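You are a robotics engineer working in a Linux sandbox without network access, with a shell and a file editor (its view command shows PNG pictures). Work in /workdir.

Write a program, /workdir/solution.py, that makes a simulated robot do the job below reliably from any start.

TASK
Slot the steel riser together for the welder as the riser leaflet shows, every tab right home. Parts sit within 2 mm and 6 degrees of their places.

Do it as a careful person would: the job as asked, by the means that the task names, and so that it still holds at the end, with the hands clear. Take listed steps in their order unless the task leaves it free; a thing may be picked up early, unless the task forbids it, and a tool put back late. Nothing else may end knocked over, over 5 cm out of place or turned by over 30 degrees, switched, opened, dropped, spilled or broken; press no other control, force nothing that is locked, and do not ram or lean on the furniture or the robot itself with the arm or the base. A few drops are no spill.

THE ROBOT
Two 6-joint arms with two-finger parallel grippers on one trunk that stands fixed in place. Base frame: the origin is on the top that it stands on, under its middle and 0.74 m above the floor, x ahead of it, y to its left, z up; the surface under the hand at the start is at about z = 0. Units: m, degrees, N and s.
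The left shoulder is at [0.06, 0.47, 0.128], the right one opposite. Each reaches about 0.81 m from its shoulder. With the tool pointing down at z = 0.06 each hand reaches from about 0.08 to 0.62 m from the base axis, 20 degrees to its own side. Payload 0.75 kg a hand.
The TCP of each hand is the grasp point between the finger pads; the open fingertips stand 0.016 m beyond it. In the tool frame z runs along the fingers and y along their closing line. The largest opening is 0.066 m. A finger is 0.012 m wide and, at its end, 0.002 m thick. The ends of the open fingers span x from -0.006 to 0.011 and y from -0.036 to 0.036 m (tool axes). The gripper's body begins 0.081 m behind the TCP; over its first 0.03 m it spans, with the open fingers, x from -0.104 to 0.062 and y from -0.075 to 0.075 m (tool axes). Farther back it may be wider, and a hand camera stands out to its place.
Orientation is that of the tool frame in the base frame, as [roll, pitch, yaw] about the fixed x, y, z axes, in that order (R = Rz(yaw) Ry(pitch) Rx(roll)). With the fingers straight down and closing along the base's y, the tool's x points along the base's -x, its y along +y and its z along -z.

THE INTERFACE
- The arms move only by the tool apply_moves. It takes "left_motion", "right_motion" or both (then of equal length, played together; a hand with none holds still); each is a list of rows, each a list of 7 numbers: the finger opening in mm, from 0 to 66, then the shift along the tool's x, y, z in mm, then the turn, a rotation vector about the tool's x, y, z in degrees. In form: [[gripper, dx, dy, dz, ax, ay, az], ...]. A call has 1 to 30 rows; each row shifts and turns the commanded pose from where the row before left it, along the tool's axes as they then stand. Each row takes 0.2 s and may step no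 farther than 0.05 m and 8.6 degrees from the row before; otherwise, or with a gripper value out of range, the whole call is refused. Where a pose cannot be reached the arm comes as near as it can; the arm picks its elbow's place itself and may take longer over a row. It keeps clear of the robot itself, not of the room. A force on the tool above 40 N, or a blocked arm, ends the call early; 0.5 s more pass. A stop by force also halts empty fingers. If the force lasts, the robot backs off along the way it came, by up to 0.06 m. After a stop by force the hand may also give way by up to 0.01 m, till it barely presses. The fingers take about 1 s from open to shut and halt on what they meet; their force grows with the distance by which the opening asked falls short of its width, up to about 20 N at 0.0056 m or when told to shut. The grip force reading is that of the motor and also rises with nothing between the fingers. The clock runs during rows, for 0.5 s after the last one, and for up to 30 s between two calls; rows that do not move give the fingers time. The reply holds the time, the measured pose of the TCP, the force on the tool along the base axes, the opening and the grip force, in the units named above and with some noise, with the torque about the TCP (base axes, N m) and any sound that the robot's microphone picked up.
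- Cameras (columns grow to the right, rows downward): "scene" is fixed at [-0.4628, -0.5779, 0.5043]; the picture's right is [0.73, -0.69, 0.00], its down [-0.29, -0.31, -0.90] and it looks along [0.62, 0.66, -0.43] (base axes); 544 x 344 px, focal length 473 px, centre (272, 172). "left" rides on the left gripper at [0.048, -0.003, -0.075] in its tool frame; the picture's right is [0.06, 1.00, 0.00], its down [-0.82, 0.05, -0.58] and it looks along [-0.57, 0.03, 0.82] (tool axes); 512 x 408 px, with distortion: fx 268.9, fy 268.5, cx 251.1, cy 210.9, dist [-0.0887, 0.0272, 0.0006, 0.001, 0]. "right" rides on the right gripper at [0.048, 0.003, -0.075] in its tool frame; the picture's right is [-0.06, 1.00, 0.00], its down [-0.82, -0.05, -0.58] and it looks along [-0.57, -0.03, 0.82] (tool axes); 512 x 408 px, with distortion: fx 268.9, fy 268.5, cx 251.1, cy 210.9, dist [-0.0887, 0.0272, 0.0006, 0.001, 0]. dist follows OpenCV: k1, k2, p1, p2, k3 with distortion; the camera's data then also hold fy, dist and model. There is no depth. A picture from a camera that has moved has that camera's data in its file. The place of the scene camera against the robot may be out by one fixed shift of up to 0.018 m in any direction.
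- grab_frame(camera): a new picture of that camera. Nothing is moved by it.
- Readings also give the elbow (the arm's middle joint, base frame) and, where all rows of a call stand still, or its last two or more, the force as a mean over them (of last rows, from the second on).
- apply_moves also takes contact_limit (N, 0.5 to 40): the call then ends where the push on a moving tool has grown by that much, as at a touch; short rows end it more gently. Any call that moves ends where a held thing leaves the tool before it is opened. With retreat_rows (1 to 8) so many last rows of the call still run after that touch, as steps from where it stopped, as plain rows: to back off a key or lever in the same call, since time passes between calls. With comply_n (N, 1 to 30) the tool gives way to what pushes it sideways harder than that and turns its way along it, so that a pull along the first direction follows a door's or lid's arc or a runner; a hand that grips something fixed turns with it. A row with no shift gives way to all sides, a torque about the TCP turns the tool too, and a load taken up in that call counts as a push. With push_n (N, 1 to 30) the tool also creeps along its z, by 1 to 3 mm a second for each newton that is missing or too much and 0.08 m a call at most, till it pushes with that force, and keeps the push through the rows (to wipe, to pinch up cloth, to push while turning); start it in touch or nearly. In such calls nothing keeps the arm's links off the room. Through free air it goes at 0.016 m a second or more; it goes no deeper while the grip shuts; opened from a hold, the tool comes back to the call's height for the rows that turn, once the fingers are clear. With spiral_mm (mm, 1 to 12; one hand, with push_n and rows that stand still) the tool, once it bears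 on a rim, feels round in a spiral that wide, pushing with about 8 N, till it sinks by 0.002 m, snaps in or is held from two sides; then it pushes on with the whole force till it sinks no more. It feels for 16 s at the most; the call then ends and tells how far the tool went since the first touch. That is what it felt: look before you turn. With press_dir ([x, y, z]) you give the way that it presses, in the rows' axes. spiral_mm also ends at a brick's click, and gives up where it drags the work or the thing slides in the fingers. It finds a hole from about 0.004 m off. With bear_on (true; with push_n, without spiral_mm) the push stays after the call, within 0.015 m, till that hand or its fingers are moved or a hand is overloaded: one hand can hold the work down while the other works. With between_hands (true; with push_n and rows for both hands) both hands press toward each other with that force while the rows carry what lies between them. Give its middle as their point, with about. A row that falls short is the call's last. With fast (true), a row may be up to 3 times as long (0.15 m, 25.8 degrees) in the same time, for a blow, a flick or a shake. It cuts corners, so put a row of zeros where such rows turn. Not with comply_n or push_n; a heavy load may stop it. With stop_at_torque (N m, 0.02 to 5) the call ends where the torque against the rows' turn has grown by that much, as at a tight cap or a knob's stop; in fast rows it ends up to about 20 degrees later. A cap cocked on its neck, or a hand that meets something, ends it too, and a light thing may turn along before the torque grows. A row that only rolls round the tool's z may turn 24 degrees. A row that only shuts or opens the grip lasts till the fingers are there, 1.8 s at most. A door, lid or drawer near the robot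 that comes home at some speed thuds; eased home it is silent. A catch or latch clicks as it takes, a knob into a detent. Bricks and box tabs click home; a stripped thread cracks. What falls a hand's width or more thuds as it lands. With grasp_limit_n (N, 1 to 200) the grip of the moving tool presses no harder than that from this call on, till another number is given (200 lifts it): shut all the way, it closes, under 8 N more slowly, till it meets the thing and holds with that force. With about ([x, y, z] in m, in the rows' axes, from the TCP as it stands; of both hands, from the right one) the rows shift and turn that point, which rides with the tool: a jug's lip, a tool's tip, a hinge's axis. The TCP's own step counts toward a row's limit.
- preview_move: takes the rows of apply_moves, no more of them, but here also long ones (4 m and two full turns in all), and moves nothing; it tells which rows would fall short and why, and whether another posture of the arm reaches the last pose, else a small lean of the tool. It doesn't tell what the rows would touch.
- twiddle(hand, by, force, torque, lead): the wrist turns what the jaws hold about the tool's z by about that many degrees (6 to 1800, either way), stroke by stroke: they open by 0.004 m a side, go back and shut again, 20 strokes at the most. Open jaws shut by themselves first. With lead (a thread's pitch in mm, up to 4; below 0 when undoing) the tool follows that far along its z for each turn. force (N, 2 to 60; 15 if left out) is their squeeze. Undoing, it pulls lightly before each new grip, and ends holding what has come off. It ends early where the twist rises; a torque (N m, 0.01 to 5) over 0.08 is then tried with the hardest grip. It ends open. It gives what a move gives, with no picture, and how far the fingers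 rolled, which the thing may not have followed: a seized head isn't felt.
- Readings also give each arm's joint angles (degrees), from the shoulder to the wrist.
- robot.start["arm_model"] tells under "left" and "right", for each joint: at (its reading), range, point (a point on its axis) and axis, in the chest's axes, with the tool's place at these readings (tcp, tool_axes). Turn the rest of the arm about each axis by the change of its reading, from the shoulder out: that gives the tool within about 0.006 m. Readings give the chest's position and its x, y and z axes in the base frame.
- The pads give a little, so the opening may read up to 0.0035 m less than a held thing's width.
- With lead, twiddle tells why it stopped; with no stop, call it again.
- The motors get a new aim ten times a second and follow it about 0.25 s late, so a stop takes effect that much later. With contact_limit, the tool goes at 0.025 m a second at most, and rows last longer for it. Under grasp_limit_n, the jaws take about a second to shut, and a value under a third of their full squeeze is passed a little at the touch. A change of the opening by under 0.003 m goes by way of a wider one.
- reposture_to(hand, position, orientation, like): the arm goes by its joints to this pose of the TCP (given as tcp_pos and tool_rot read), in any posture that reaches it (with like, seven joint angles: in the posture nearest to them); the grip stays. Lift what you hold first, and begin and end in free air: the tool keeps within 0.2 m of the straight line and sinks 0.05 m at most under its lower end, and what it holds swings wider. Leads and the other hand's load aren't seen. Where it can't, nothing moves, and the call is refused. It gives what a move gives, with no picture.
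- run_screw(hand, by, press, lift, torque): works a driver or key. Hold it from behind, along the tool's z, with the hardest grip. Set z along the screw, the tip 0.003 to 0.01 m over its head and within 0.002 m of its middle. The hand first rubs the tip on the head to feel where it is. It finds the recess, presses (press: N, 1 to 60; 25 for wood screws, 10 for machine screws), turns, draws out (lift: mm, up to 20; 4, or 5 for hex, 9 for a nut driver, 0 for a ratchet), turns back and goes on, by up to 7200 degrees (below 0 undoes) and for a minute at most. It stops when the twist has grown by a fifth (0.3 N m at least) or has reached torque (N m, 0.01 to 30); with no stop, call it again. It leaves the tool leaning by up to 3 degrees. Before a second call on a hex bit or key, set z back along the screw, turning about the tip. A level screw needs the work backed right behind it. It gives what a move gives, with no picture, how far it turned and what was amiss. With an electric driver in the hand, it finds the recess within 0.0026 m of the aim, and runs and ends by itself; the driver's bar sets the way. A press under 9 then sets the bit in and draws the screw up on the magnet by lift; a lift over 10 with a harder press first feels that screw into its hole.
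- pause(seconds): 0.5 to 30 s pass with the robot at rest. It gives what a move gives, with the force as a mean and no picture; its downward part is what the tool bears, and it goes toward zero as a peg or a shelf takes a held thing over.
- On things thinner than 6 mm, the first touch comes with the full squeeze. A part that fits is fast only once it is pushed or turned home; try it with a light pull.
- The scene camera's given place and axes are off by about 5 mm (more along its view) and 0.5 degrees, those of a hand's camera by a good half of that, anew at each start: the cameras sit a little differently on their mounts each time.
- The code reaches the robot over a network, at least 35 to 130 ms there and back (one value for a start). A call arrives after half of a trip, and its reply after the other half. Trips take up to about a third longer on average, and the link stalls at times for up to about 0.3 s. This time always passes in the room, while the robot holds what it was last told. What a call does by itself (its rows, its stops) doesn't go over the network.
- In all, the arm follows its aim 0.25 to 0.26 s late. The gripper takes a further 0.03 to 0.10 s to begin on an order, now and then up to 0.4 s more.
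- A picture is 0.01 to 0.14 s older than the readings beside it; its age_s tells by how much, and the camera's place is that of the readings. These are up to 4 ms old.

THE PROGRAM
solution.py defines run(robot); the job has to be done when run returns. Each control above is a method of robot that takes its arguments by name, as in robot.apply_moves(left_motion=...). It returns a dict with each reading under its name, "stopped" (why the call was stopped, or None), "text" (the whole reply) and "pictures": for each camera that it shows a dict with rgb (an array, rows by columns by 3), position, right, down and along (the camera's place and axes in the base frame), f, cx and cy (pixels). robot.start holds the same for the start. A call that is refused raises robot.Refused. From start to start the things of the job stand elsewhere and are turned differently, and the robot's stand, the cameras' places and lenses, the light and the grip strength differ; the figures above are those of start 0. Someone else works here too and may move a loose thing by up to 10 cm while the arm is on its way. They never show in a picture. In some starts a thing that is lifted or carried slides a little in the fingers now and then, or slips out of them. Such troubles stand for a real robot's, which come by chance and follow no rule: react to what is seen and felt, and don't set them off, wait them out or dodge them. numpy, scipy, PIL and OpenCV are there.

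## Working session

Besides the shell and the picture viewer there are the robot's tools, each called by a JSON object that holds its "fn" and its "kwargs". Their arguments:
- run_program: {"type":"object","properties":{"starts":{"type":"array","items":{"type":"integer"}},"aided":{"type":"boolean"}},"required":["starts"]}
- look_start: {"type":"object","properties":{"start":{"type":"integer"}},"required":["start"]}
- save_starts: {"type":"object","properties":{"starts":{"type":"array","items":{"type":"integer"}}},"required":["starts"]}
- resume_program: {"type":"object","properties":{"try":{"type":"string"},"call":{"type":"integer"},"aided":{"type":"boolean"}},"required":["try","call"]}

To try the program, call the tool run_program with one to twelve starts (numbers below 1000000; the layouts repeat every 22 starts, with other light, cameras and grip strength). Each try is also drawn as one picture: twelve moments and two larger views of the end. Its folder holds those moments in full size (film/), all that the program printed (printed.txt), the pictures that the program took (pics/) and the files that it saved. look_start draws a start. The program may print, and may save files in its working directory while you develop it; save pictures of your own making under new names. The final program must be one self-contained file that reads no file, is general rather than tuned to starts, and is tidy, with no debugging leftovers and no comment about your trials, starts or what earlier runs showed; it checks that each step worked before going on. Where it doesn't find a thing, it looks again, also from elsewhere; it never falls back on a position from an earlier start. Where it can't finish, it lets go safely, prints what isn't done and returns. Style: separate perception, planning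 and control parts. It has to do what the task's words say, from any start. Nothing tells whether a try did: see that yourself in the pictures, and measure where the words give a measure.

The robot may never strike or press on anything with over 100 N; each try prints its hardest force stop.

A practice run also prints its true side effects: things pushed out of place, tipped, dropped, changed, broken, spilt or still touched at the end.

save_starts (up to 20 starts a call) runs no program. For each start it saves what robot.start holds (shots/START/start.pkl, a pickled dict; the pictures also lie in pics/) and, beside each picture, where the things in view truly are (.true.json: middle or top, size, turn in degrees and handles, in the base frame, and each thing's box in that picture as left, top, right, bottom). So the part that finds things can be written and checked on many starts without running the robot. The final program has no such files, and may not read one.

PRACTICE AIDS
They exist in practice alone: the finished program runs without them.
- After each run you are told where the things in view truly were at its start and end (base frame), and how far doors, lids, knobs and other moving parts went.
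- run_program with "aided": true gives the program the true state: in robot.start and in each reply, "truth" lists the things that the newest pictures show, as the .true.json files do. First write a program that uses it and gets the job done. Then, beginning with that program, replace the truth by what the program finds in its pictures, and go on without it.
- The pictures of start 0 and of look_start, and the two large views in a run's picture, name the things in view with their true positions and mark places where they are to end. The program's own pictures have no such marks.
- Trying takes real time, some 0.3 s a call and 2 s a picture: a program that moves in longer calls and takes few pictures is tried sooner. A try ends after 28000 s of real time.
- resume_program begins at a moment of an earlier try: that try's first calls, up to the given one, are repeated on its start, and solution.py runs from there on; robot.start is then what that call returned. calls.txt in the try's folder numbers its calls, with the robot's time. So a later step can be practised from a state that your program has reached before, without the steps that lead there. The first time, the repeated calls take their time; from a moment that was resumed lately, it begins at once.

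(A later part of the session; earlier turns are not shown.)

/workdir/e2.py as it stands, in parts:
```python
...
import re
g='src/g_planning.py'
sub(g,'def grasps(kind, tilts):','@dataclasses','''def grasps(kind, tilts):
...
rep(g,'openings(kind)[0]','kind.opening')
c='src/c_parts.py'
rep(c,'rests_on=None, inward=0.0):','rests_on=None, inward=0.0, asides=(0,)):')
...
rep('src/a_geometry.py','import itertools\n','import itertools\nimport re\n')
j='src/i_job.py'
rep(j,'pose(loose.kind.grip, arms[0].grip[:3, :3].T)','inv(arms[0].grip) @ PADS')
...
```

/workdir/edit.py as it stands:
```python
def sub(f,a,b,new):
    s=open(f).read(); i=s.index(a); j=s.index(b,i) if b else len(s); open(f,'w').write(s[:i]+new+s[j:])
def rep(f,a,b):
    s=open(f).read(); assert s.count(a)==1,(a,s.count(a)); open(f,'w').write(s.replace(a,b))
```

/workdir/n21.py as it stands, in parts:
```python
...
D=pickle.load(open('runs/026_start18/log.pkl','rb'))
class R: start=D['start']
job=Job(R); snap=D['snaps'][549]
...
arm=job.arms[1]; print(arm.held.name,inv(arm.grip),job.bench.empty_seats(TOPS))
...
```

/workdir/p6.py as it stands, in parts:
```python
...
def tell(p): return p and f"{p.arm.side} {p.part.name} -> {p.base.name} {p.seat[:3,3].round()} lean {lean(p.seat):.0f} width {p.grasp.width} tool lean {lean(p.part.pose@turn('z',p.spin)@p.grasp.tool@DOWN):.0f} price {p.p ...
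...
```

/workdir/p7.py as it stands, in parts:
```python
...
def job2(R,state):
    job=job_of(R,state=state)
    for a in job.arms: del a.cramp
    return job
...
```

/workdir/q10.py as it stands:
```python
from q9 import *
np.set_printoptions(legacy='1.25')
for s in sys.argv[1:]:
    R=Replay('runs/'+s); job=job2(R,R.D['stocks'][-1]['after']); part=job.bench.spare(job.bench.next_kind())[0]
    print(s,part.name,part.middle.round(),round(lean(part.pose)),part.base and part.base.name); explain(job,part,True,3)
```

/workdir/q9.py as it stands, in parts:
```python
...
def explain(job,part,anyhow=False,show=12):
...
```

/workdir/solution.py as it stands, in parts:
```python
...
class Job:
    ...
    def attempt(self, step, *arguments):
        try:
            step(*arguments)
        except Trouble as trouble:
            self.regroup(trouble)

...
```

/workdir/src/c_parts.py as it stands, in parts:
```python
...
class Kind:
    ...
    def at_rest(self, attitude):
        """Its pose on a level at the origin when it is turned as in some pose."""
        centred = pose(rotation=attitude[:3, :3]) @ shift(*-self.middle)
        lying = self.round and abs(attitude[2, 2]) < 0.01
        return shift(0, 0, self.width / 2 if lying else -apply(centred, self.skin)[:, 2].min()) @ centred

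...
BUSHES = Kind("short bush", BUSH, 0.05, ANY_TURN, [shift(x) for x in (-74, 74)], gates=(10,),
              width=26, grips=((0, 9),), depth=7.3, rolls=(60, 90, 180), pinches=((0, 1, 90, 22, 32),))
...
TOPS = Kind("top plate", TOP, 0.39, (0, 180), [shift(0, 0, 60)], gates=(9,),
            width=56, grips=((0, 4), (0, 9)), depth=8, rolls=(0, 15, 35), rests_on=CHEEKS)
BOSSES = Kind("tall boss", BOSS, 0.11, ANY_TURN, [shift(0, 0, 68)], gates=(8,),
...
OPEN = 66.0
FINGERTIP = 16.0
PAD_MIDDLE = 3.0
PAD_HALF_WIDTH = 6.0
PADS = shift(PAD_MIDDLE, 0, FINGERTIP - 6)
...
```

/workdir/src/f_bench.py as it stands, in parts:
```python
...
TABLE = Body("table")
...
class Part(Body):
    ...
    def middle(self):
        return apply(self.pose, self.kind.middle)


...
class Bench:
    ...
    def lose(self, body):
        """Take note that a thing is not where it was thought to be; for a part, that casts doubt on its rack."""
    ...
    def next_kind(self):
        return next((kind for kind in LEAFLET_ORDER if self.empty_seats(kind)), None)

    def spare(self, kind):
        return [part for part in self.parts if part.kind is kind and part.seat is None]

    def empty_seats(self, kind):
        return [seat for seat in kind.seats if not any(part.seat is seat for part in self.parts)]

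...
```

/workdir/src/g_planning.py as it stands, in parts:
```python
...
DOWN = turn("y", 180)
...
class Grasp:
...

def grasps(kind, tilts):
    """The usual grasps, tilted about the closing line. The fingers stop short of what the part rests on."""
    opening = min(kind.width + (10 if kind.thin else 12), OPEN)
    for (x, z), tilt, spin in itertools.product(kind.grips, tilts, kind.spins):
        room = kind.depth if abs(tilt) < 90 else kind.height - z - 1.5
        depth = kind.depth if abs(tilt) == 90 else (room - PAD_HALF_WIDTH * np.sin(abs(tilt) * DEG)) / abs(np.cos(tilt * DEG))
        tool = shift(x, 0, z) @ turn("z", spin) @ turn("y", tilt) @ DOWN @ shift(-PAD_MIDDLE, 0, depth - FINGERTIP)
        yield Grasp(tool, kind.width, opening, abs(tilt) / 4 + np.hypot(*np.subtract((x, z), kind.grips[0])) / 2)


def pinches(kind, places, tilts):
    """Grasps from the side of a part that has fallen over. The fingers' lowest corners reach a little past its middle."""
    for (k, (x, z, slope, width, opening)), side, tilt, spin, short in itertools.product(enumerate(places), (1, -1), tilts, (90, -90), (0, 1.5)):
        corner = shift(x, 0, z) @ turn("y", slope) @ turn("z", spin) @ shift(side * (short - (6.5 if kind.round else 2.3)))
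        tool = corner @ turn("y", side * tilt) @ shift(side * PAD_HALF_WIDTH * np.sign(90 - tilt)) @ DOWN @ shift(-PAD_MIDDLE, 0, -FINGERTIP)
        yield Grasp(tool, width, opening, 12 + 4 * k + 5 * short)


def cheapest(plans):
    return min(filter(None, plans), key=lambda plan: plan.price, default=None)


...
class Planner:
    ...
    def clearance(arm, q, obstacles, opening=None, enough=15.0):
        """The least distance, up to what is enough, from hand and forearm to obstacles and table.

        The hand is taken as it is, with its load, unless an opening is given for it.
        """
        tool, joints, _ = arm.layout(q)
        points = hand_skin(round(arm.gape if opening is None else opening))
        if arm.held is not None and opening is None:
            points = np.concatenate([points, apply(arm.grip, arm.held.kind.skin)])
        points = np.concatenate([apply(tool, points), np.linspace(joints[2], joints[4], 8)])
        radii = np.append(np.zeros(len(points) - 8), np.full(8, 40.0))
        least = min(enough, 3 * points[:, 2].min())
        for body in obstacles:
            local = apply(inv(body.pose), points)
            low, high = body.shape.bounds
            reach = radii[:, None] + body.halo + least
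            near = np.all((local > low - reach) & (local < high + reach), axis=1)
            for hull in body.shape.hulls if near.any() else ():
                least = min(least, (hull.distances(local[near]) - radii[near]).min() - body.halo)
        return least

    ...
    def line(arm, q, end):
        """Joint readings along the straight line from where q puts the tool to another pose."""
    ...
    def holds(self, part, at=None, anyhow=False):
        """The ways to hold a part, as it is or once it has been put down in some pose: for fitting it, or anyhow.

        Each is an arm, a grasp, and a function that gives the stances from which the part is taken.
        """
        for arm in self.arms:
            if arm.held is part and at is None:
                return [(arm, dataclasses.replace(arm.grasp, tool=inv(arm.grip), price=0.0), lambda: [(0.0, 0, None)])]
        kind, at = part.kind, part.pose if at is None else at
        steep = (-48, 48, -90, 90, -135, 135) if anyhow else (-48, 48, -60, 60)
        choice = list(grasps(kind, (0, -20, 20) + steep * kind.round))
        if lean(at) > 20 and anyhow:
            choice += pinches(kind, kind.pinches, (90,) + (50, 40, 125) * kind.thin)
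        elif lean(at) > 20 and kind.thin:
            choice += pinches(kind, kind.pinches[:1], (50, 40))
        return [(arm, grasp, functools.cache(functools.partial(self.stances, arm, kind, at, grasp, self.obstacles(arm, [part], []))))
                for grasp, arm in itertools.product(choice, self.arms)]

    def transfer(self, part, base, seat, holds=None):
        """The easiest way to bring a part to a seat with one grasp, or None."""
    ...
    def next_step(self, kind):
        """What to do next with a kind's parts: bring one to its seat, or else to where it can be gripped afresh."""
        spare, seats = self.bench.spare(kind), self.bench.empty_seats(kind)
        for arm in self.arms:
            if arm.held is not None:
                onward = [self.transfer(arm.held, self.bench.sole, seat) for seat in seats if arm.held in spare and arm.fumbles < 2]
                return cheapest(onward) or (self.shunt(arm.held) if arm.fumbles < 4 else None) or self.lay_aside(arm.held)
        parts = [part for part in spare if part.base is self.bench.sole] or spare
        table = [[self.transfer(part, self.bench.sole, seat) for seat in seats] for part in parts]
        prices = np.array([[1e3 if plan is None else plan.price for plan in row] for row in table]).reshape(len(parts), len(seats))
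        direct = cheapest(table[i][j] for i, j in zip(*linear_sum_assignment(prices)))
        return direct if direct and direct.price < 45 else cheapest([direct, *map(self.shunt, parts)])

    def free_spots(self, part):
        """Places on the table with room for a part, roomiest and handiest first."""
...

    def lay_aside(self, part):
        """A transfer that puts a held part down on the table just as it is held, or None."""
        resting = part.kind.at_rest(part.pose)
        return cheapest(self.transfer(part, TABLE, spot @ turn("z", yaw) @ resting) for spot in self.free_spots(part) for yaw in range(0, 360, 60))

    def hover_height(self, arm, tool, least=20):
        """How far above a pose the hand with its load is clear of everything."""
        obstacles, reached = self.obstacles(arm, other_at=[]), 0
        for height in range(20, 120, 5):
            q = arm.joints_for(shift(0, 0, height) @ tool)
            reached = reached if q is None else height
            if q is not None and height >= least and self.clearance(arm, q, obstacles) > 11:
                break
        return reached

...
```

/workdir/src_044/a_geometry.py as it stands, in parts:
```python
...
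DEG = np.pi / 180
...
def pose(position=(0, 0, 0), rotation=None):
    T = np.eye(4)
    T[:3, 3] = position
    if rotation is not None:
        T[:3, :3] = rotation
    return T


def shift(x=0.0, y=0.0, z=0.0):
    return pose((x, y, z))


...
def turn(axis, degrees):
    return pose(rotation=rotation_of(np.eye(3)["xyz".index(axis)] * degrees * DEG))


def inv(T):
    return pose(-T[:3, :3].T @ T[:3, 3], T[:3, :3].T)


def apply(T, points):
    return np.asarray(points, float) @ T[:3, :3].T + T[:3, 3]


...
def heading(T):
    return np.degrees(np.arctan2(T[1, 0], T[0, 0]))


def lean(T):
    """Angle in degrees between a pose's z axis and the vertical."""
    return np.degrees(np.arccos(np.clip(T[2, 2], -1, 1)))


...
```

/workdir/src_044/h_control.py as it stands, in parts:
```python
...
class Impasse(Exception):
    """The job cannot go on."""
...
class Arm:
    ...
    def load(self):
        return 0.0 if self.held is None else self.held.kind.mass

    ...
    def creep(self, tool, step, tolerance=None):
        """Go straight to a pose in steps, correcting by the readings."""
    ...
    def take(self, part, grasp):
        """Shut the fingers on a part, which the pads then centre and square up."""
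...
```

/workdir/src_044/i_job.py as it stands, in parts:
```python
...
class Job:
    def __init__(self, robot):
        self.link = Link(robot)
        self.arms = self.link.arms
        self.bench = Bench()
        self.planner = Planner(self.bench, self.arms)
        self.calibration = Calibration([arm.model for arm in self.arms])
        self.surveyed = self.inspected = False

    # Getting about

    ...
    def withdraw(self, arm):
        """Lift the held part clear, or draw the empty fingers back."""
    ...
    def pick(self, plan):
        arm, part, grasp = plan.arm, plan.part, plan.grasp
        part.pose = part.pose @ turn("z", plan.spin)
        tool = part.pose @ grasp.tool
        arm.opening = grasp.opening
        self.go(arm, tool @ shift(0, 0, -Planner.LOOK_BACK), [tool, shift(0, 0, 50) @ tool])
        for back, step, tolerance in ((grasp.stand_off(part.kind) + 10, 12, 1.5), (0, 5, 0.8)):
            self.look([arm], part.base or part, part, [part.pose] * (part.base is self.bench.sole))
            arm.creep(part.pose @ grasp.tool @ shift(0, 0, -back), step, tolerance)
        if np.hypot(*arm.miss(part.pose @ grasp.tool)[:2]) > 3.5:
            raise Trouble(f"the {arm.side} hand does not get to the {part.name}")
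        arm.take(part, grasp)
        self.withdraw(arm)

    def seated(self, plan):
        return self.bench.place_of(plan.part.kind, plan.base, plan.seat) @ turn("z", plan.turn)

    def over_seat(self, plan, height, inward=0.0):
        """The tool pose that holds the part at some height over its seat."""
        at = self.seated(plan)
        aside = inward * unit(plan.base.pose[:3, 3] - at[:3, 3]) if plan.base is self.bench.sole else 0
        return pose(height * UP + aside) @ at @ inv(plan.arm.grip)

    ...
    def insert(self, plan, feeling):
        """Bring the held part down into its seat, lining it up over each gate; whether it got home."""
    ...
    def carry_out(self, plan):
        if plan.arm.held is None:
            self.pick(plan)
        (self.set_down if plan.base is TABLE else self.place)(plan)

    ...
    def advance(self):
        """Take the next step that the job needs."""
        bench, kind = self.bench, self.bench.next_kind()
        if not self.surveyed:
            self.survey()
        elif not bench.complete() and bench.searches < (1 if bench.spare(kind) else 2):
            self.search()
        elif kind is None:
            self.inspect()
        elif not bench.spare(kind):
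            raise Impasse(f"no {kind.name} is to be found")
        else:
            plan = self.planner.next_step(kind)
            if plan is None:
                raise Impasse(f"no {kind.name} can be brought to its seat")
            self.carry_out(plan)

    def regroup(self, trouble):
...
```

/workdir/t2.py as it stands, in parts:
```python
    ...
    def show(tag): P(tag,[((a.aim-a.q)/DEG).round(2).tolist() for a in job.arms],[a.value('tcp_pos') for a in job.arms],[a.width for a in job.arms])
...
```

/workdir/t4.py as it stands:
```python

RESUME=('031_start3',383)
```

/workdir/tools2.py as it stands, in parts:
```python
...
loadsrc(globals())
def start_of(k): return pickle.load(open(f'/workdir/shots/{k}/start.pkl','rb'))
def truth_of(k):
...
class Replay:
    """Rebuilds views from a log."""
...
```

```bash
cd /workdir && cat > /tmp/e.py <<'EOF'
import sys; sys.path.insert(0,'/workdir')
from edit import *
f='src/g_planning.py'
sub(f,'def grasps(kind, tilts):','def pinches(','''def grasps(kind, tilts):
    """The usual grasps, tilted about the closing line. The fingers stop short of what the part rests on.

    Where room is scarce, they may come with less play.
    """
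    plays = (10 if kind.thin else 12, 0), (4.5, 10)
    for (play, price), (x, z), tilt, spin in itertools.product(plays, kind.grips, tilts, kind.spins):
        room = kind.depth if abs(tilt) < 90 else kind.height - z - 1.5
        depth = kind.depth if abs(tilt) == 90 else (room - PAD_HALF_WIDTH * np.sin(abs(tilt) * DEG)) / abs(np.cos(tilt * DEG))
        tool = shift(x, 0, z) @ turn("z", spin) @ turn("y", tilt) @ DOWN @ shift(-PAD_MIDDLE, 0, depth - FINGERTIP)
        price += abs(tilt) / 4 + np.hypot(*np.subtract((x, z), kind.grips[0])) / 2
        yield Grasp(tool, kind.width, min(kind.width + play, OPEN), price)


''')
rep(f,'''        The hand is taken as it is, with its load, unless an opening is given for it.
''','''        The hand is taken as it is, with its load, unless an opening is given for it. Only the fingers come close to
        the table, and at the ends of the bench, where other people's things stand, the rest stays well above it.
''')
rep(f,'''        points = np.concatenate([apply(tool, points), np.linspace(joints[2], joints[4], 8)])
        radii = np.append(np.zeros(len(points) - 8), np.full(8, 40.0))
        least = min(enough, 3 * points[:, 2].min())
''','''        behind, points = points[:, 2] < -58, apply(tool, points)
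        least = min(enough, 3 * points[:, 2].min(), (points[behind, 2] - 45 * (np.abs(points[behind, 1]) > 400)).min() / 2)
        radii = np.append(np.zeros(len(points)), np.full(8, 40.0))
        points = np.concatenate([points, np.linspace(joints[2], joints[4], 8)])
''')
rep(f,"steep = (-48, 48, -90, 90, -135, 135) if anyhow","steep = (-48, 48, -90, 90, -135, 135, 180) if anyhow")
rep(f,'''        return direct if direct and direct.price < 45 else cheapest([direct, *map(self.shunt, parts)])
''','''        if direct and direct.price < 45:
            return direct
        return cheapest([direct, *map(self.shunt, parts)]) or cheapest(map(self.lay_aside, parts))
''')
sub(f,'    def lay_aside(self','    def hover_height','''    def lay_aside(self, part):
        """A transfer that puts a part down on a free spot just as it is turned now, or None."""
        holds, resting = self.holds(part, anyhow=True), part.kind.at_rest(part.pose)
        seats = [spot @ turn("z", yaw) @ resting for spot in self.free_spots(part) for yaw in range(0, 360, 60)]
        return cheapest(self.transfer(part, TABLE, seat, holds) for seat in seats)

''')
f='src/c_parts.py'
rep(f,"grips=((0, 4), (0, 9)), depth=8","grips=((0, 4), (0, 9), *itertools.product((-13, 13, -26, 26), (4, 9))), depth=8")
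f='src/i_job.py'
rep(f,'''        arm.take(part, grasp)
        self.withdraw(arm)
''','''        arm.take(part, grasp)
        if part.kind.thin and 2.5 < lean(part.pose) < 12:
            self.straighten(arm)
        self.withdraw(arm)

    @staticmethod
    def straighten(arm):
        """Stand a held plate upright in its slot, where it would jam if it were drawn out askew."""
        foot = arm.held.pose @ shift(0, 0, -5)
        arm.creep(pose(foot[:3, 3]) @ turn("z", heading(foot)) @ shift(0, 0, 5) @ inv(arm.grip), 3, 0.9)
''')
rep(f,'''            if plan is None:
                raise Impasse(f"no {kind.name} can be brought to its seat")
            self.carry_out(plan)
''','''            if plan is not None:
                self.carry_out(plan)
            elif any(arm.held for arm in self.arms) or kind in self.doubted:
                raise Impasse(f"no {kind.name} can be brought to its seat")
            else:
                self.doubted.append(kind)
                for part in bench.spare(kind):
                    bench.lose(part)
''')
rep(f,'''        self.surveyed = self.inspected = False
''','''        self.surveyed = self.inspected = False
        self.doubted = []  # the kinds whose parts seemed out of reach and were looked for afresh
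''')
EOF
python /tmp/e.py && cat > r10.py <<'EOF'
from q9 import *
np.set_printoptions(legacy='1.25')
for s in sys.argv[1:]:
    s,*i=s.split(','); R=Replay('runs/'+s); job=job2(R,R.D['stocks'][int(i[0]) if i else -1]['after']); part=job.bench.spare(job.bench.next_kind())[0]
    t=time.process_time(); p=job.planner.next_step(part.kind)
    print(s,part.name,part.middle.round(),round(lean(part.pose)),'|',tell(p),p and (p.grasp.opening,(p.grasp.tool@PADS)[:3,3].round()),'%.0f s'%(time.process_time()-t),flush=True)
EOF
(python r10.py 044_start140,2 044_start143 044_start145 044_start146 044_start149,2 > /tmp/o1 & python r10.py 044_start149 044_start150 044_start148 044_start145,1 044_start143,1 044_start150,2 > /tmp/o2; wait; cat /tmp/o1 /tmp/o2)
```

```text
044_start140 top plate [213.   8.  13.] 13 | right top plate -> sole plate [ 0.  0. 60.] lean 0 width 56 tool lean 20 price 30 (66.0, array([13.,  0.,  9.])) 2 s
044_start143 top plate [196. -12.  16.] 13 | left top plate -> sole plate [ 0.  0. 60.] lean 0 width 56 tool lean 13 price 31 (66.0, array([-26.,   0.,   7.])) 2 s
044_start145 top plate [226. -31.   4.] 2 | None None 12 s
044_start146 top plate [186. -26.  18.] 13 | right top plate -> sole plate [ 0.  0. 60.] lean 0 width 56 tool lean 13 price 26 (60.5, array([0., 0., 7.])) 3 s
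044_start149 short bush [ 186. -252.    4.] 180 | right short bush -> table [ 271. -198.   13.] lean 90 width 26 tool lean 45 price 77 (38, array([-7.,  0.,  2.])) 8 s
044_start149 top plate [198. -13.  17.] 12 | left top plate -> sole plate [ 0.  0. 60.] lean 0 width 56 tool lean 12 price 22 (66.0, array([-13.,   0.,   7.])) 1 s
044_start150 top plate [209. -12.  13.] 10 | left top plate -> sole plate [ 0.  0. 60.] lean 0 width 56 tool lean 10 price 23 (66.0, array([-13.,   0.,   7.])) 1 s
044_start148 short bush [206.   8.   2.] 180 | left short bush -> table [250. 140.  12.] lean 180 width 26 tool lean 0 price 62 (38, array([0., 0., 4.])) 22 s
044_start145 short bush [ 204. -407.   13.] 90 | right short bush -> table [ 283. -208.   13.] lean 90 width 22 tool lean 30 price 47 (32, array([ 0., -0.,  1.])) 8 s
044_start143 short bush [  18. -174.   14.] 90 | right short bush -> table [ 202. -328.   13.] lean 90 width 22 tool lean 30 price 47 (32, array([ 0., -0.,  1.])) 10 s
044_start150 short bush [  76. -310.    4.] 180 | right short bush -> table [ 106. -318.   13.] lean 90 width 26 tool lean 45 price 137 (30.5, array([7., 0., 2.])) 10 s
```

```bash
cd /workdir && grep -h "PICK" runs/044_start143/ex.txt | head -4 | cut -c1-170; python q10.py 044_start145; cat > /tmp/x.py <<'EOF'
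import sys; sys.path.insert(0,'/workdir')
from q9 import *
np.set_printoptions(legacy='1.25')
R=Replay('runs/044_start143'); job=job2(R,R.D['stocks'][1]['after']); part=[p for p in job.bench.spare(BUSHES) if lean(p.pose)>45][0]; explain(job,part,False,5)
print([tell(job.planner.transfer(part,job.bench.sole,s)) for s in job.bench.empty_seats(BUSHES)])
R=Replay('runs/044_start145'); job=job2(R,R.D['stocks'][-1]['after']); part=job.bench.spare(TOPS)[0]; explain(job,part,True,12)
EOF
python /tmp/x.py
```

```text
PICK [90s #57] short bush right [ 160.  -324.8   11.3] seat sole plate [-74.   0.   0.] lean 0 width 26 price 8
PICK [141s #108] short bush right [  -9.4 -154.7   10.7] seat sole plate [74.  0.  0.] lean 20 width 26 price 16
PICK [231s #201] short bush right [  10.5 -168.2   13.9] seat table [ 196.1 -318.4   13. ] lean 45 width 22 price 43
PICK [279s #240] short bush right [ 196.1 -318.4   13. ] seat sole plate [74.  0.  0.] lean 42 width 26 price 23
044_start145 top plate [226. -31.   4.] 2 None
   0.1 right 0 56 20 28.238202294873727 [(0.1, 'brass pilot'), (10, 'brass pilot'), (10, 'brass pilot')] 0
   -0.1 right 0 56 20 18.238202294873727 [(-0.1, 'brass pilot'), (10, 'brass pilot'), (10, 'brass pilot')] 0
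   -0.2 left 0 56 2 23.238202294873727 [(-0.2, 'sole plate'), (10, 'brass pilot'), (10, 'brass pilot')] 0
   -0.4 right 90 26 30 25.0 [(-0.4, 'bush rack'), (10, 'brass pilot'), (10, 'brass pilot')] 0
   -0.6 right 270 26 30 25.0 [(-0.6, 'bush rack'), (10, 'brass pilot'), (10, 'brass pilot')] 0
   -1.2 right 90 26 42 22.0 [(-1.2, 'bush rack'), (10, 'brass pilot'), (10, 'brass pilot')] 0
   -1.3 right 90 26 30 15.0 [(-1.3, 'bush rack'), (10, 'brass pilot'), (10, 'brass pilot')] 0
   -1.6 right 270 26 30 15.0 [(-1.6, 'bush rack'), (10, 'brass pilot'), (10, 'brass pilot')] 0
[None]
   0.1 right 0 56 20 28.238202294873727 [(0.1, 'brass pilot'), (10, 'brass pilot'), (10, 'brass pilot')] 0
   -0.1 right 0 56 20 18.238202294873727 [(-0.1, 'brass pilot'), (10, 'brass pilot'), (10, 'brass pilot')] 0
   -0.2 left 0 56 2 23.238202294873727 [(-0.2, 'sole plate'), (10, 'brass pilot'), (10, 'brass pilot')] 0
   -0.2 right 0 56 2 23.238202294873727 [(-0.2, 'sole plate'), (10, 'brass pilot'), (10, 'brass pilot')] 0
   -0.2 left 180 56 2 23.238202294873727 [(-0.2, 'sole plate'), (10, 'brass pilot'), (10, 'brass pilot')] 0
   -0.2 right 180 56 2 23.238202294873727 [(-0.2, 'sole plate'), (10, 'brass pilot'), (10, 'brass pilot')] 0
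   -0.2 left 180 56 20 28.238202294873727 [(-0.2, 'brass pilot'), (10, 'brass pilot'), (10, 'brass pilot')] 0
   -0.2 right 180 56 20 28.238202294873727 [(-0.2, 'brass pilot'), (10, 'brass pilot'), (10, 'brass pilot')] 0
   -0.4 left 180 56 2 23.238202294873727 [(-0.4, 'brass pilot'), (10, 'brass pilot'), (10, 'brass pilot')] 0
   -0.4 right 180 56 2 23.238202294873727 [(-0.4, 'brass pilot'), (10, 'brass pilot'), (10, 'brass pilot')] 0
   -0.4 left 0 56 20 28.238202294873727 [(-0.4, 'brass pilot'), (10, 'brass pilot'), (10, 'brass pilot')] 0
   -0.4 right 0 56 20 28.238202294873727 [(-0.4, 'brass pilot'), (10, 'brass pilot'), (10, 'brass pilot')] 0
```

```bash
cd /workdir && python - <<'EOF'
import pickle
for r in ('145','143','141','148','138','139','140'):
    D=pickle.load(open(f'runs/044_start{r}/log.pkl','rb')); print(r,list(D['snaps'])[-8:] if r not in('141','139','138') else list(D['snaps']))
EOF
grep -h "DROP" runs/044_start1{38,48}/ex.txt
sed -i 's/itertools.product((-13, 13, -26, 26), (4, 9))/itertools.product((-13, 13, -26, 26, -42, 42), (4, 9))/' src/c_parts.py; python r10.py 044_start145
```

```text
145 [558, 575, 634, 651, 710, 727, 731, 736]
143 [518, 535, 597, 614, 674, 691, 694, 699]
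141 [44, 60, 94, 115, 119, 124, 133, 150, 186, 204, 237, 256, 293, 311, 352, 370, 372, 373, 384, 401, 419, 437, 442, 447, 465, 488, 527, 544, 567, 576, 595, 612, 617, 628, 645, 662, 672, 676, 681, 705, 709, 714, 736, 770, 779, 813, 840, 858, 879, 888, 921, 931, 936, 941, 964, 968, 977, 981, 998]
148 [44, 61, 96, 114, 117, 122]
138 [46, 63, 100, 117, 121, 126, 137, 153, 184, 202, 237, 255, 294, 312, 353, 370, 410, 427, 487, 504, 571, 589, 592, 597, 675, 762, 764, 769, 831, 972, 974, 979, 1055, 1142, 1144, 1149, 1211, 1352, 1354, 1359, 1435]
139 [51, 68, 100, 119, 123, 128, 190]
140 [425, 442, 503, 520, 581, 598, 601, 606]
DROP [167s #119] short bush 1 28 [ -26.7 -246.9   66. ]
DROP [657s #590] top plate 7 12 [168.1 -76.3 109.7]
DROP [156s #115] short bush 1 7 [232.2 -34.5  49.4]
044_start145 top plate [226. -31.   4.] 2 | left top plate -> bush rack [-16.  66.  17.] lean 0 width 56 tool lean 20 price 49 (60.5, array([-42.,   0.,   9.])) 10 s
```

```bash
cd /workdir && echo "RESUME=('044_start145',736)" > t4.py && cat src/*.py exlib4.py t4.py > solution.py && cat > show.sh <<'EOF'
#!/bin/bash
# usage: show.sh run [pattern] : short log
grep -h "${2:-DROP\|TRUTH\|IMPASSE\|STOCK\|PICK\|TROUBLE\|STOP\|SETDOWN\|Trace\|END}" runs/$1/ex.txt | cut -c1-${W:-190}
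EOF
chmod +x show.sh
```

```text
(no output)
```

{"fn": "resume_program", "kwargs": {"try": "044_start145", "call": 736, "aided": true}}

```text
start 145: the program ran to its end; ended at 1143 s after 222 calls; force stops 1, the hardest at 40 N; side effects: none; picture: runs/045_start145/film.png
truly, at the start (base frame, m): cheek plate middle [0.082, 0.326, 0.045], turned 8.0 degrees; cross web middle [0.094, 0.235, 0.04], turned 8.0 degrees; tabbed gusset middle [0.132, -0.113, 0.034], turned 0.0 degrees; short bush middle [0.178, -0.389, 0.011], turned -165.0 degrees; cheek plate middle [0.088, 0.281, 0.045], turned 8.0 degrees; cross web middle [0.101, 0.19, 0.04], turned 8.0 degrees; slotted top plate middle [0.196, -0.159, 0.021], turned -90.0 degrees; tall boss middle [0.057, -0.313, 0.014], turned 55.0 degrees; brass pilot middle [0.245, 0.007, 0.02], turned 1.0 degrees; riser leaflet middle [0.416, -0.023, 0.133], turned -81.0 degrees; slotted sole plate middle [0.13, 0.05, 0.006], turned -90.0 degrees; bush rack middle [0.13, -0.175, 0.009], turned -90.0 degrees; plate rack middle [0.091, 0.258, 0.008], turned -82.0 degrees; blue heel post middle [0.328, -0.438, 0.027], turned -90.0 degrees; red guide post middle [0.436, -0.438, 0.043], turned -90.0 degrees
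truly, at the end (base frame, m): cheek plate middle [0.147, 0.05, 0.041], turned 90.0 degrees; cross web middle [0.13, 0.02, 0.036], turned 0.0 degrees; tabbed gusset middle [0.094, 0.05, 0.03], turned -180.0 degrees; short bush middle [0.13, 0.124, 0.013], turned 19.0 degrees; cheek plate middle [0.113, 0.05, 0.041], turned 90.0 degrees; cross web middle [0.13, 0.08, 0.036], turned 0.0 degrees; tabbed gusset middle [0.166, 0.05, 0.03], turned 0.0 degrees; short bush middle [0.13, -0.024, 0.013], turned 7.0 degrees; slotted top plate middle [0.13, 0.05, 0.076], turned -90.0 degrees; tall boss middle [0.13, 0.05, 0.086], turned 45.0 degrees; brass pilot middle [0.13, 0.051, 0.109], turned 168.0 degrees; plate rack middle [0.091, 0.262, 0.008], turned -82.0 degrees; bush rack middle [0.13, -0.175, 0.009], turned -90.0 degrees; slotted sole plate middle [0.13, 0.05, 0.006], turned -90.0 degrees; blue heel post middle [0.327, -0.437, 0.027], turned -90.0 degrees; brass locating pin middle [0.273, -0.491, 0.03], turned -90.0 degrees
All parts of the riser are home.
```

```bash
cd /workdir && W=230 ./show.sh 045_start145 "." | head -50
```

```text
RESUMED 044_start145 736 [array([0., 0., 0.]), array([-0.1, -0.1,  0.2])]
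STOCK 0 [860s #754] 8 views [146.1  28.3 119.2] found [(' pilot', [283.0, -2.0, 8.0], 89, False), (' plate', [226.0, -31.0, -0.0], 1, False)] missing [] cpu 53
PICK [860s #754] top plate right [226.4 -30.6  -0.1] seat sole plate [ 0.  0. 60.] lean 20 width 56 price 34
  look 0 [894s #756] 0.73 0.73 h2 cam 0.2 moved (-0.3 0.6 0.0 | -0.4 0.2 -0.2) cpu 0.2
    creep -1.7,-0.7,0.2/0.3 -0.1,-0.8,1.4/0.4 0.2,-0.9,1.7/0.4 -0.5,-0.7,1.9/0.5
  look 1 [898s #761] 0.70 0.70 h2 cam 0.4 moved (1.3 -0.0 0.1 | -0.2 0.1 0.1) cpu 0.2
    creep -0.4,0.2,0.6/0.2 0.4,-0.6,0.5/0.2 0.4,-0.9,0.7/0.2 -0.7,-0.5,1.2/0.3 0.1,0.0,0.3/0.3
  take [904s #767] width 55.7 (0.2 0.0 0.3 | 0.0 -0.2 0.0)
    creep -0.9,-1.3,-4.7/0.5 -1.6,-1.6,-3.6/0.8 0.7,-0.9,-1.9/0.3
PLACE [908s #771]
  look 2 [922s #775] 0.78 0.78 h4 cam 0.8 1.5 slip (0.9 0.1 -0.2 | -0.2 0.2 0.2) seat (-1.2 1.5 31.5 | -0.1 0.1 0.4) cpu 2.9
    creep 0.6,0.5,1.6/0.5
  look 3 [926s #778] 0.80 0.75 h1 cam 0.4 0.4 slip (-0.0 -0.0 -0.0 | -0.0 0.0 0.0) seat (-0.0 -1.0 24.1 | -0.0 0.2 0.1) cpu 1.1
    sink False 1.1,-0.1,8.8f1 -0.9,-0.3,6.9f0 -0.2,0.2,4.1f0 0.3,0.3,1.9f0 0.4,-0.3,-0.7f1
  look 4 [931s #785] 0.81 0.77 h2 cam 0.2 0.1 slip (0.0 0.0 0.0 | 0.0 -0.0 -0.0) seat (-0.7 -0.1 11.9 | -0.1 0.4 0.1) cpu 1.7
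    sink True 0.2,-0.2,11.7f0 0.3,-0.2,9.8f0 0.4,0.3,8.2f0 0.1,0.4,5.6f-1 0.1,0.3,4.0f0 -0.0,0.6,2.0f1 -0.2,1.0,1.6f6 0.2,1.1,1.7f9 0.2,1.1,1.7f8 0.2,1.1,1.8f9 -0.0,0.8,2.0f-1
  look 5 [942s #798] 0.86 0.74 h1 cam 0.2 0.7 slip (0.1 -0.0 -0.5 | -0.3 0.7 -0.1) seat (0.2 0.3 0.5 | 0.1 -0.0 0.1) cpu 1.1
    creep 0.4,1.0,4.5/0.6 0.1,2.9,2.0/1.0 -1.0,-2.6,-4.4/1.0
  look 6 [950s #806] 0.82 0.78 h1 cam 0.5 0.4 seat (-0.7 0.3 0.5 | 0.4 0.3 -0.1) cpu 0.9
HOME [950s #806] top plate [0.8 0.5 0.5]
PICK [953s #808] tall boss right [  56.4 -313.2    9.5] seat sole plate [ 0.  0. 68.] lean 0 width 30 price 10
  look 7 [956s #810] 0.85 0.85 h2 cam 0.3 moved (0.2 0.1 0.1 | -0.2 0.1 -1.1) cpu 0.2
    creep 0.1,-1.6,-0.4/0.5 0.3,-0.1,2.3/0.7 -0.1,0.9,2.0/0.2
  look 8 [959s #814] 0.85 0.85 h2 cam 0.3 moved (-0.6 0.1 -0.1 | 0.1 0.0 -1.8) cpu 0.2
    creep 0.8,-0.3,0.1/0.5 -0.2,0.3,1.0/0.4 -0.1,0.1,1.4/0.4 0.1,0.2,0.4/0.4 0.0,0.3,1.2/0.5 0.0,0.1,0.4/0.5
  take [965s #821] width 29.3 (0.2 0.0 0.4 | 0.0 -0.4 0.0)
    creep -0.0,1.6,0.7/1.0 -0.0,0.8,-0.5/0.1 -0.1,-0.8,-1.2/0.1
PLACE [969s #825]
  look 9 [981s #830] 0.85 0.78 h2 cam 0.3 0.7 slip (-0.3 0.1 -0.5 | -0.1 0.2 0.0) seat (-2.9 1.9 25.2 | -0.2 0.9 0.5) cpu 1.9
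    creep -0.1,-0.1,-0.5/0.5
  look 10 [984s #833] 0.85 0.78 h2 cam 0.4 0.5 slip (-0.0 0.0 0.1 | -0.0 0.2 0.0) seat (-1.1 -0.3 21.4 | 0.0 0.5 0.1) cpu 1.5
    sink False 0.4,0.2,4.5f2 -0.1,-0.6,-4.5f1
  look 11 [988s #837] 0.85 0.82 h2 cam 0.3 0.2 slip (-0.0 -0.0 -0.0 | 0.0 -0.2 0.0) seat (-1.2 -0.1 6.8 | 0.1 0.5 0.1) cpu 1.8
    sink True -0.1,-0.0,5.2f-1 -0.2,0.3,4.3f2 -0.1,0.2,2.5f7 -0.1,0.3,2.5f9 0.0,0.5,2.2f13 -0.0,0.6,2.2f13 0.0,0.7,2.2f15
  look 12 [996s #846] 0.84 0.75 h3 cam 0.2 0.2 slip (0.1 0.0 -0.1 | 0.1 -0.2 0.0) seat (-0.1 -0.1 0.6 | 0.0 -0.3 0.1) cpu 2.4
    creep 0.1,1.0,2.6/0.1 0.1,1.0,-3.0/0.1 -0.2,-0.8,-2.1/0.1
  look 13 [1004s #854] 0.84 0.81 h1 cam 0.4 0.4 seat (-0.2 -0.0 0.7 | -0.1 -0.2 0.0) cpu 1.0
HOME [1004s #854] tall boss [0.2 0.7 0.2]
PICK [1004s #854] brass pilot right [282.6  -1.9   8.3] seat table [ 284.8 -194.3    9. ] lean 1 width 18 price 57
  look 14 [1020s #857] 0.79 0.79 h2 cam 1.3 moved (0.6 -0.0 -0.7 | 0.1 -0.5 0.0) cpu 0.2
    creep -0.1,-0.8,0.4/0.5 -0.1,0.3,2.6/0.4 -0.3,0.3,2.2/0.5
  look 15 [1023s #861] 0.77 0.77 h2 cam 0.1 moved (0.0 0.1 -0.0 | 0.1 -0.0 0.0) cpu 0.2
    creep 0.2,0.5,1.0/0.4 -0.0,0.0,1.3/0.5 -0.0,0.7,1.1/0.5 -0.3,0.3,0.1/0.5 -0.6,-0.4,0.7/0.5
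  take [1029s #867] width 16.5 (0.7 0.0 0.7 | 0.0 -0.3 0.0)
    creep 0.3,-0.6,-0.9/0.2 0.5,-0.2,-1.9/0.2 0.2,0.1,-0.6/0.2
SETDOWN [1032s #871] [ 284.8 -194.3    9. ] 90.0
    creep -0.1,-0.5,0.8/0.5 -0.5,0.5,0.9/0.4 -0.6,0.5,1.6/0.4 -0.2,0.0,1.0/0.4
    sink False 0.2,0.3,7.3f1 -0.2,-0.3,4.8f1 0.1,-0.0,2.4f1 0.5,0.4,0.3f0
    sink True 0.0,-0.0,5.8f1 -0.5,-0.5,3.9f2 -0.3,-0.3,3.8f6 -0.0,0.1,3.6f11 0.4,0.6,3.5f14
    creep 1.0,1.1,1.3/0.6 0.2,0.1,-0.8/0.5 0.6,0.6,-0.5/0.6
```

```bash
cd /workdir && cat > t4.py <<'EOF'
RESUME=('044_start143',674)
TOPS.grips=((42,4),(-42,4))
def trial(job):
    job.attempt(job.advance)
EOF
cat src/*.py exlib4.py t4.py > solution.py
```

```text
(no output)
```

{"fn": "resume_program", "kwargs": {"try": "044_start143", "call": 674, "aided": true}}

```text
start 143: the program ran to its end; ended at 745 s after 52 calls; force stops 0; side effects: none; picture: runs/046_start143/film.png
truly, at the start (base frame, m): cheek plate middle [0.193, 0.329, 0.045], turned -17.0 degrees; cross web middle [0.165, 0.241, 0.04], turned -17.0 degrees; tabbed gusset middle [0.132, -0.113, 0.034], turned 0.0 degrees; short bush middle [0.158, -0.325, 0.011], turned 160.0 degrees; cheek plate middle [0.179, 0.285, 0.045], turned -17.0 degrees; cross web middle [0.152, 0.197, 0.04], turned -17.0 degrees; tabbed gusset middle [0.132, -0.159, 0.034], turned 0.0 degrees; short bush middle [-0.011, -0.154, 0.011], turned 119.0 degrees; slotted top plate middle [0.196, -0.159, 0.021], turned -90.0 degrees; tall boss middle [0.109, -0.291, 0.015], turned 179.0 degrees; brass pilot middle [0.279, -0.249, 0.02], turned 46.0 degrees; riser leaflet middle [0.406, -0.038, 0.133], turned -89.0 degrees; slotted sole plate middle [0.13, 0.05, 0.006], turned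 -90.0 degrees; plate rack middle [0.172, 0.263, 0.008], turned -107.0 degrees; bush rack middle [0.13, -0.175, 0.009], turned -90.0 degrees; blue heel post middle [0.328, -0.438, 0.027], turned -90.0 degrees
truly, at the end (base frame, m): cheek plate middle [0.147, 0.051, 0.041], turned -90.0 degrees; cross web middle [0.13, 0.08, 0.036], turned 0.0 degrees; tabbed gusset middle [0.094, 0.051, 0.03], turned -179.0 degrees; short bush middle [0.13, -0.023, 0.013], turned -177.0 degrees; cheek plate middle [0.113, 0.051, 0.041], turned -90.0 degrees; cross web middle [0.13, 0.02, 0.036], turned 0.0 degrees; tabbed gusset middle [0.166, 0.051, 0.03], turned 0.0 degrees; short bush middle [0.13, 0.125, 0.013], turned 165.0 degrees; slotted top plate middle [0.131, 0.051, 0.076], turned -90.0 degrees; tall boss middle [0.109, -0.291, 0.015], turned 179.0 degrees; brass pilot middle [0.279, -0.249, 0.02], turned 46.0 degrees; slotted sole plate middle [0.13, 0.05, 0.006], turned -90.0 degrees; plate rack middle [0.172, 0.264, 0.008], turned -107.0 degrees; bush rack middle [0.13, -0.175, 0.009], turned -90.0 degrees; riser leaflet middle [0.406, -0.038, 0.133], turned -89.0 degrees
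```

```bash
cd /workdir && W=200 ./show.sh 046_start143 "." | head -30
```

```text
RESUMED 044_start143 674 [array([-0.1,  0.2,  0.1]), array([-0.2,  0.2, -0.1])]
PICK [689s #674] top plate right [ 198.1 -158.6   17.3] seat sole plate [ 0.  0. 60.] lean 20 width 56 price 16
  look 0 [695s #677] 0.88 0.83 h2 cam 0.4 moved (-0.2 0.8 0.0 | -1.0 0.5 0.1) cpu 0.3
    creep 1.7,0.0,2.9/0.4 0.3,0.4,2.8/0.5 0.2,-1.3,0.9/0.5
  look 1 [698s #681] 0.82 0.82 h2 cam 0.2 moved (0.0 -0.1 -0.1 | -0.5 0.1 0.0) cpu 0.3
    creep 0.1,-2.0,-0.0/0.4 1.0,0.6,1.4/0.3 0.7,0.6,2.3/0.1 -0.1,0.3,0.5/0.2 -1.0,-0.8,0.8/0.3 -0.4,-0.3,0.5/0.3
  take [704s #688] width 55.7 (-0.1 0.0 0.5 | 0.0 -0.1 0.0)
    creep -1.6,-2.4,-2.5/0.6 -0.1,-0.0,-1.5/0.6 -0.3,-0.1,-0.9/0.2
PLACE [707s #692]
  look 2 [717s #696] 0.85 0.82 h4 cam 1.2 1.2 slip (0.3 0.1 -0.0 | 0.1 -0.8 0.7) seat (-0.2 3.5 31.6 | 0.3 -0.1 -0.2) cpu 2.5
    creep 3.5,1.6,3.3/0.8 1.9,0.5,0.1/0.4
  look 3 [721s #700] 0.85 0.82 h4 cam 0.7 0.2 slip (0.0 -0.0 0.0 | -0.2 -0.0 0.1) seat (0.1 -1.7 22.5 | 0.1 -0.1 -0.3) cpu 2.3
    sink False 0.5,-1.8,6.2f1 -1.3,0.1,3.7f-3 0.4,0.9,2.3f1 0.5,0.0,0.3f2
  look 4 [727s #706] 0.86 0.84 h4 cam 0.3 0.3 slip (0.0 -0.0 -0.0 | -0.1 -0.1 0.0) seat (-0.0 -0.7 12.7 | -0.1 0.2 -0.2) cpu 2.1
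    sink True 0.5,-0.4,11.7f-3 -0.2,-0.5,8.6f-3 -0.1,-0.4,7.7f-1 -0.1,-0.0,5.8f-1 -0.1,0.1,4.0f1 0.1,0.1,2.7f4 0.0,0.6,2.6f8 -0.0,0.6,2.4f11 -0.0,0.3,2.1f11 -0.0,0.3,1.9f13
  look 5 [737s #718] 0.90 0.80 h3 cam 0.3 0.7 slip (0.1 -0.1 -0.4 | 0.1 0.5 -0.1) seat (0.5 0.1 0.8 | -0.3 0.1 -0.1) cpu 1.9
    creep 0.6,2.6,1.0/0.7 0.6,2.0,0.3/0.5 0.3,0.9,-0.1/0.6
  look 6 [745s #726] 0.88 0.78 h2 cam 0.4 0.2 seat (0.2 0.2 0.7 | -0.5 0.2 -0.0) cpu 1.3
HOME [745s #726] top plate [0.3 0.7 0.6]
END [745s #726] real 515
```

```bash
cd /workdir && cat > t4.py <<'EOF'
RESUME=('044_start141',628)
def trial(job):
    job.attempt(job.advance)
EOF
cat src/*.py exlib4.py t4.py > solution.py
```

```text
(no output)
```

{"fn": "resume_program", "kwargs": {"try": "044_start141", "call": 628, "aided": true}}

```text
start 141: the program ran to its end; ended at 878 s after 81 calls; force stops 0; side effects: none; picture: runs/047_start141/film.png
truly, at the start (base frame, m): cheek plate middle [0.112, 0.33, 0.045], turned 13.0 degrees; cross web middle [0.133, 0.241, 0.04], turned 13.0 degrees; tabbed gusset middle [0.132, -0.113, 0.034], turned 0.0 degrees; short bush middle [0.299, -0.263, 0.011], turned 171.0 degrees; cheek plate middle [0.122, 0.286, 0.045], turned 13.0 degrees; cross web middle [0.143, 0.196, 0.04], turned 13.0 degrees; tabbed gusset middle [0.132, -0.159, 0.034], turned 0.0 degrees; short bush middle [0.133, -0.192, 0.016], turned 149.0 degrees; slotted top plate middle [0.196, -0.159, 0.021], turned -90.0 degrees; tall boss middle [0.068, -0.065, 0.014], turned 79.0 degrees; brass pilot middle [0.066, -0.319, 0.02], turned -125.0 degrees; riser leaflet middle [0.41, 0.05, 0.133], turned -102.0 degrees; slotted sole plate middle [0.13, 0.05, 0.006], turned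 -90.0 degrees; bush rack middle [0.13, -0.175, 0.009], turned -90.0 degrees; plate rack middle [0.127, 0.263, 0.008], turned -77.0 degrees; blue heel post middle [0.328, -0.438, 0.027], turned -90.0 degrees
truly, at the end (base frame, m): cheek plate middle [0.147, 0.05, 0.041], turned -90.0 degrees; cross web middle [0.13, 0.02, 0.036], turned 0.0 degrees; tabbed gusset middle [0.094, 0.05, 0.03], turned -180.0 degrees; short bush middle [0.13, -0.024, 0.013], turned -154.0 degrees; cheek plate middle [0.113, 0.05, 0.041], turned -90.0 degrees; cross web middle [0.13, 0.08, 0.036], turned 0.0 degrees; tabbed gusset middle [0.166, 0.05, 0.03], turned 0.0 degrees; short bush middle [0.13, 0.124, 0.013], turned 146.0 degrees; slotted top plate middle [0.196, -0.159, 0.021], turned -90.0 degrees; tall boss middle [0.068, -0.065, 0.014], turned 79.0 degrees; brass pilot middle [0.066, -0.319, 0.02], turned -125.0 degrees; bush rack middle [0.13, -0.175, 0.009], turned -90.0 degrees; slotted sole plate middle [0.13, 0.05, 0.006], turned -90.0 degrees; plate rack middle [0.127, 0.265, 0.008], turned -78.0 degrees; riser leaflet middle [0.41, 0.05, 0.133], turned -102.0 degrees
```

```bash
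cd /workdir && W=200 ./show.sh 047_start141 "." | head -30
```

```text
RESUMED 044_start141 628 [array([-0.1, -0.2,  0. ]), array([0.1, 0. , 0.3])]
PICK [802s #629] cross web left [137.2 237.4  16.9] seat sole plate [-30.   0.   0.] lean 6 width 6 price 12
  look 0 [804s #631] 0.76 0.76 h2 cam 0.4 moved (-0.1 -0.3 0.2 | 0.1 0.1 -0.2) cpu 0.2
    creep 0.4,0.3,1.6/0.5 0.6,-0.3,1.7/0.5 0.2,-0.3,1.7/0.5 0.5,0.0,2.6/0.5 0.0,-0.1,0.0/0.6
  look 1 [809s #637] 0.78 0.78 h2 cam 0.6 moved (0.3 0.2 -0.3 | -0.0 0.0 -0.1) cpu 0.1
    creep -0.1,-0.2,0.8/0.6 0.2,-0.0,0.6/0.7 -0.4,-0.8,1.1/0.3 -1.0,-0.3,0.9/0.2 -1.1,0.3,0.3/0.2 -0.6,0.2,0.0/0.3
  take [816s #644] width 5.3 (-0.6 0.0 0.0 | 0.0 0.1 0.0)
    creep -0.4,0.1,-0.6/1.3 -2.1,0.2,-0.2/0.5 -0.5,-0.1,-0.8/0.6
    creep 0.2,0.9,-1.3/0.3 0.5,0.3,-1.6/0.4 0.3,0.4,-1.0/0.3
PLACE [822s #651]
  look 2 [830s #655] 0.83 0.76 h3 cam 1.0 0.7 slip (-0.0 -0.1 3.9 | 0.0 0.3 0.1) seat (-2.0 1.8 71.0 | 1.9 0.5 -0.1) cpu 2.1
    creep 2.0,1.2,-3.4/0.8
  look 3 [833s #658] 0.84 0.76 h3 cam 0.6 0.8 slip (-0.1 -0.0 0.2 | 0.0 0.1 0.0) seat (2.8 1.0 70.5 | 0.6 0.4 0.1) cpu 2.1
    sink False -0.3,0.2,3.7f-1 0.3,-0.4,2.7f2 -0.4,-0.4,0.2f2
  look 4 [838s #663] 0.85 0.77 h2 cam 0.4 0.3 slip (0.2 0.0 -0.4 | -0.0 -0.2 -0.0) seat (-0.8 -0.2 63.8 | -0.1 -0.2 0.3) cpu 1.4
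    sink False -0.6,0.3,27.8f0 -0.5,-0.3,25.1f-0 -0.1,0.2,22.5f-0 0.3,-0.3,20.5f-1 0.1,0.7,16.9f0 0.6,-0.4,15.2f0 0.4,0.2,12.3f-1 0.8,-0.1,10.4f0 0.2,0.3,7.3f0 0.4,0.1,5.0f-0 0.3,-0.1,2.5f-0 -0.4,-0.2
  look 5 [850s #677] 0.85 0.76 h2 cam 0.5 0.2 slip (0.0 0.0 -0.1 | -0.1 -0.1 -0.0) seat (-0.5 -0.3 33.4 | 0.0 -0.3 0.5) cpu 1.5
    sink False -0.2,0.1,16.8f1 0.3,-0.4,14.3f-0 0.3,0.1,11.6f2 0.3,-0.2,9.3f0 0.4,-0.0,6.9f2 -0.0,-0.2,4.6f2 -0.0,0.1,2.6f1 -0.1,0.2,-0.6f1
  look 6 [859s #687] 0.86 0.75 h1 cam 0.4 0.3 slip (-0.1 -0.0 0.1 | 0.1 0.2 0.0) seat (-0.2 0.0 13.7 | -0.3 -0.1 0.0) cpu 0.7
    sink True -0.0,0.1,13.4f-0 0.0,0.4,10.6f0 0.4,0.2,8.6f0 0.4,0.4,5.5f-1 -0.4,0.3,4.3f-1 0.2,-0.3,1.9f-2 0.0,-0.8,1.5f6 0.0,-0.8,1.5f7 0.2,-1.1,1.6f10 0.2,-0.8,1.5f-1 0.4,-1.0,1.6f8 0.2,-0.7,1.6f3
  look 7 [870s #701] 0.84 0.81 h1 cam 0.1 0.2 slip (-0.0 -0.0 0.1 | -0.4 -0.0 0.2) seat (0.5 -0.5 0.1 | 0.1 0.0 0.0) cpu 0.9
    creep 0.2,-1.1,1.7/0.5 0.3,-0.2,-1.6/0.4 0.3,-0.4,-1.2/0.5
  look 8 [877s #709] 0.84 0.83 h1 cam 1.1 0.2 seat (0.6 -0.3 0.0 | -0.1 -0.0 0.2) cpu 0.8
HOME [877s #709] cross web [0.7 0.  0.2]
END [877s #709] real 659
```

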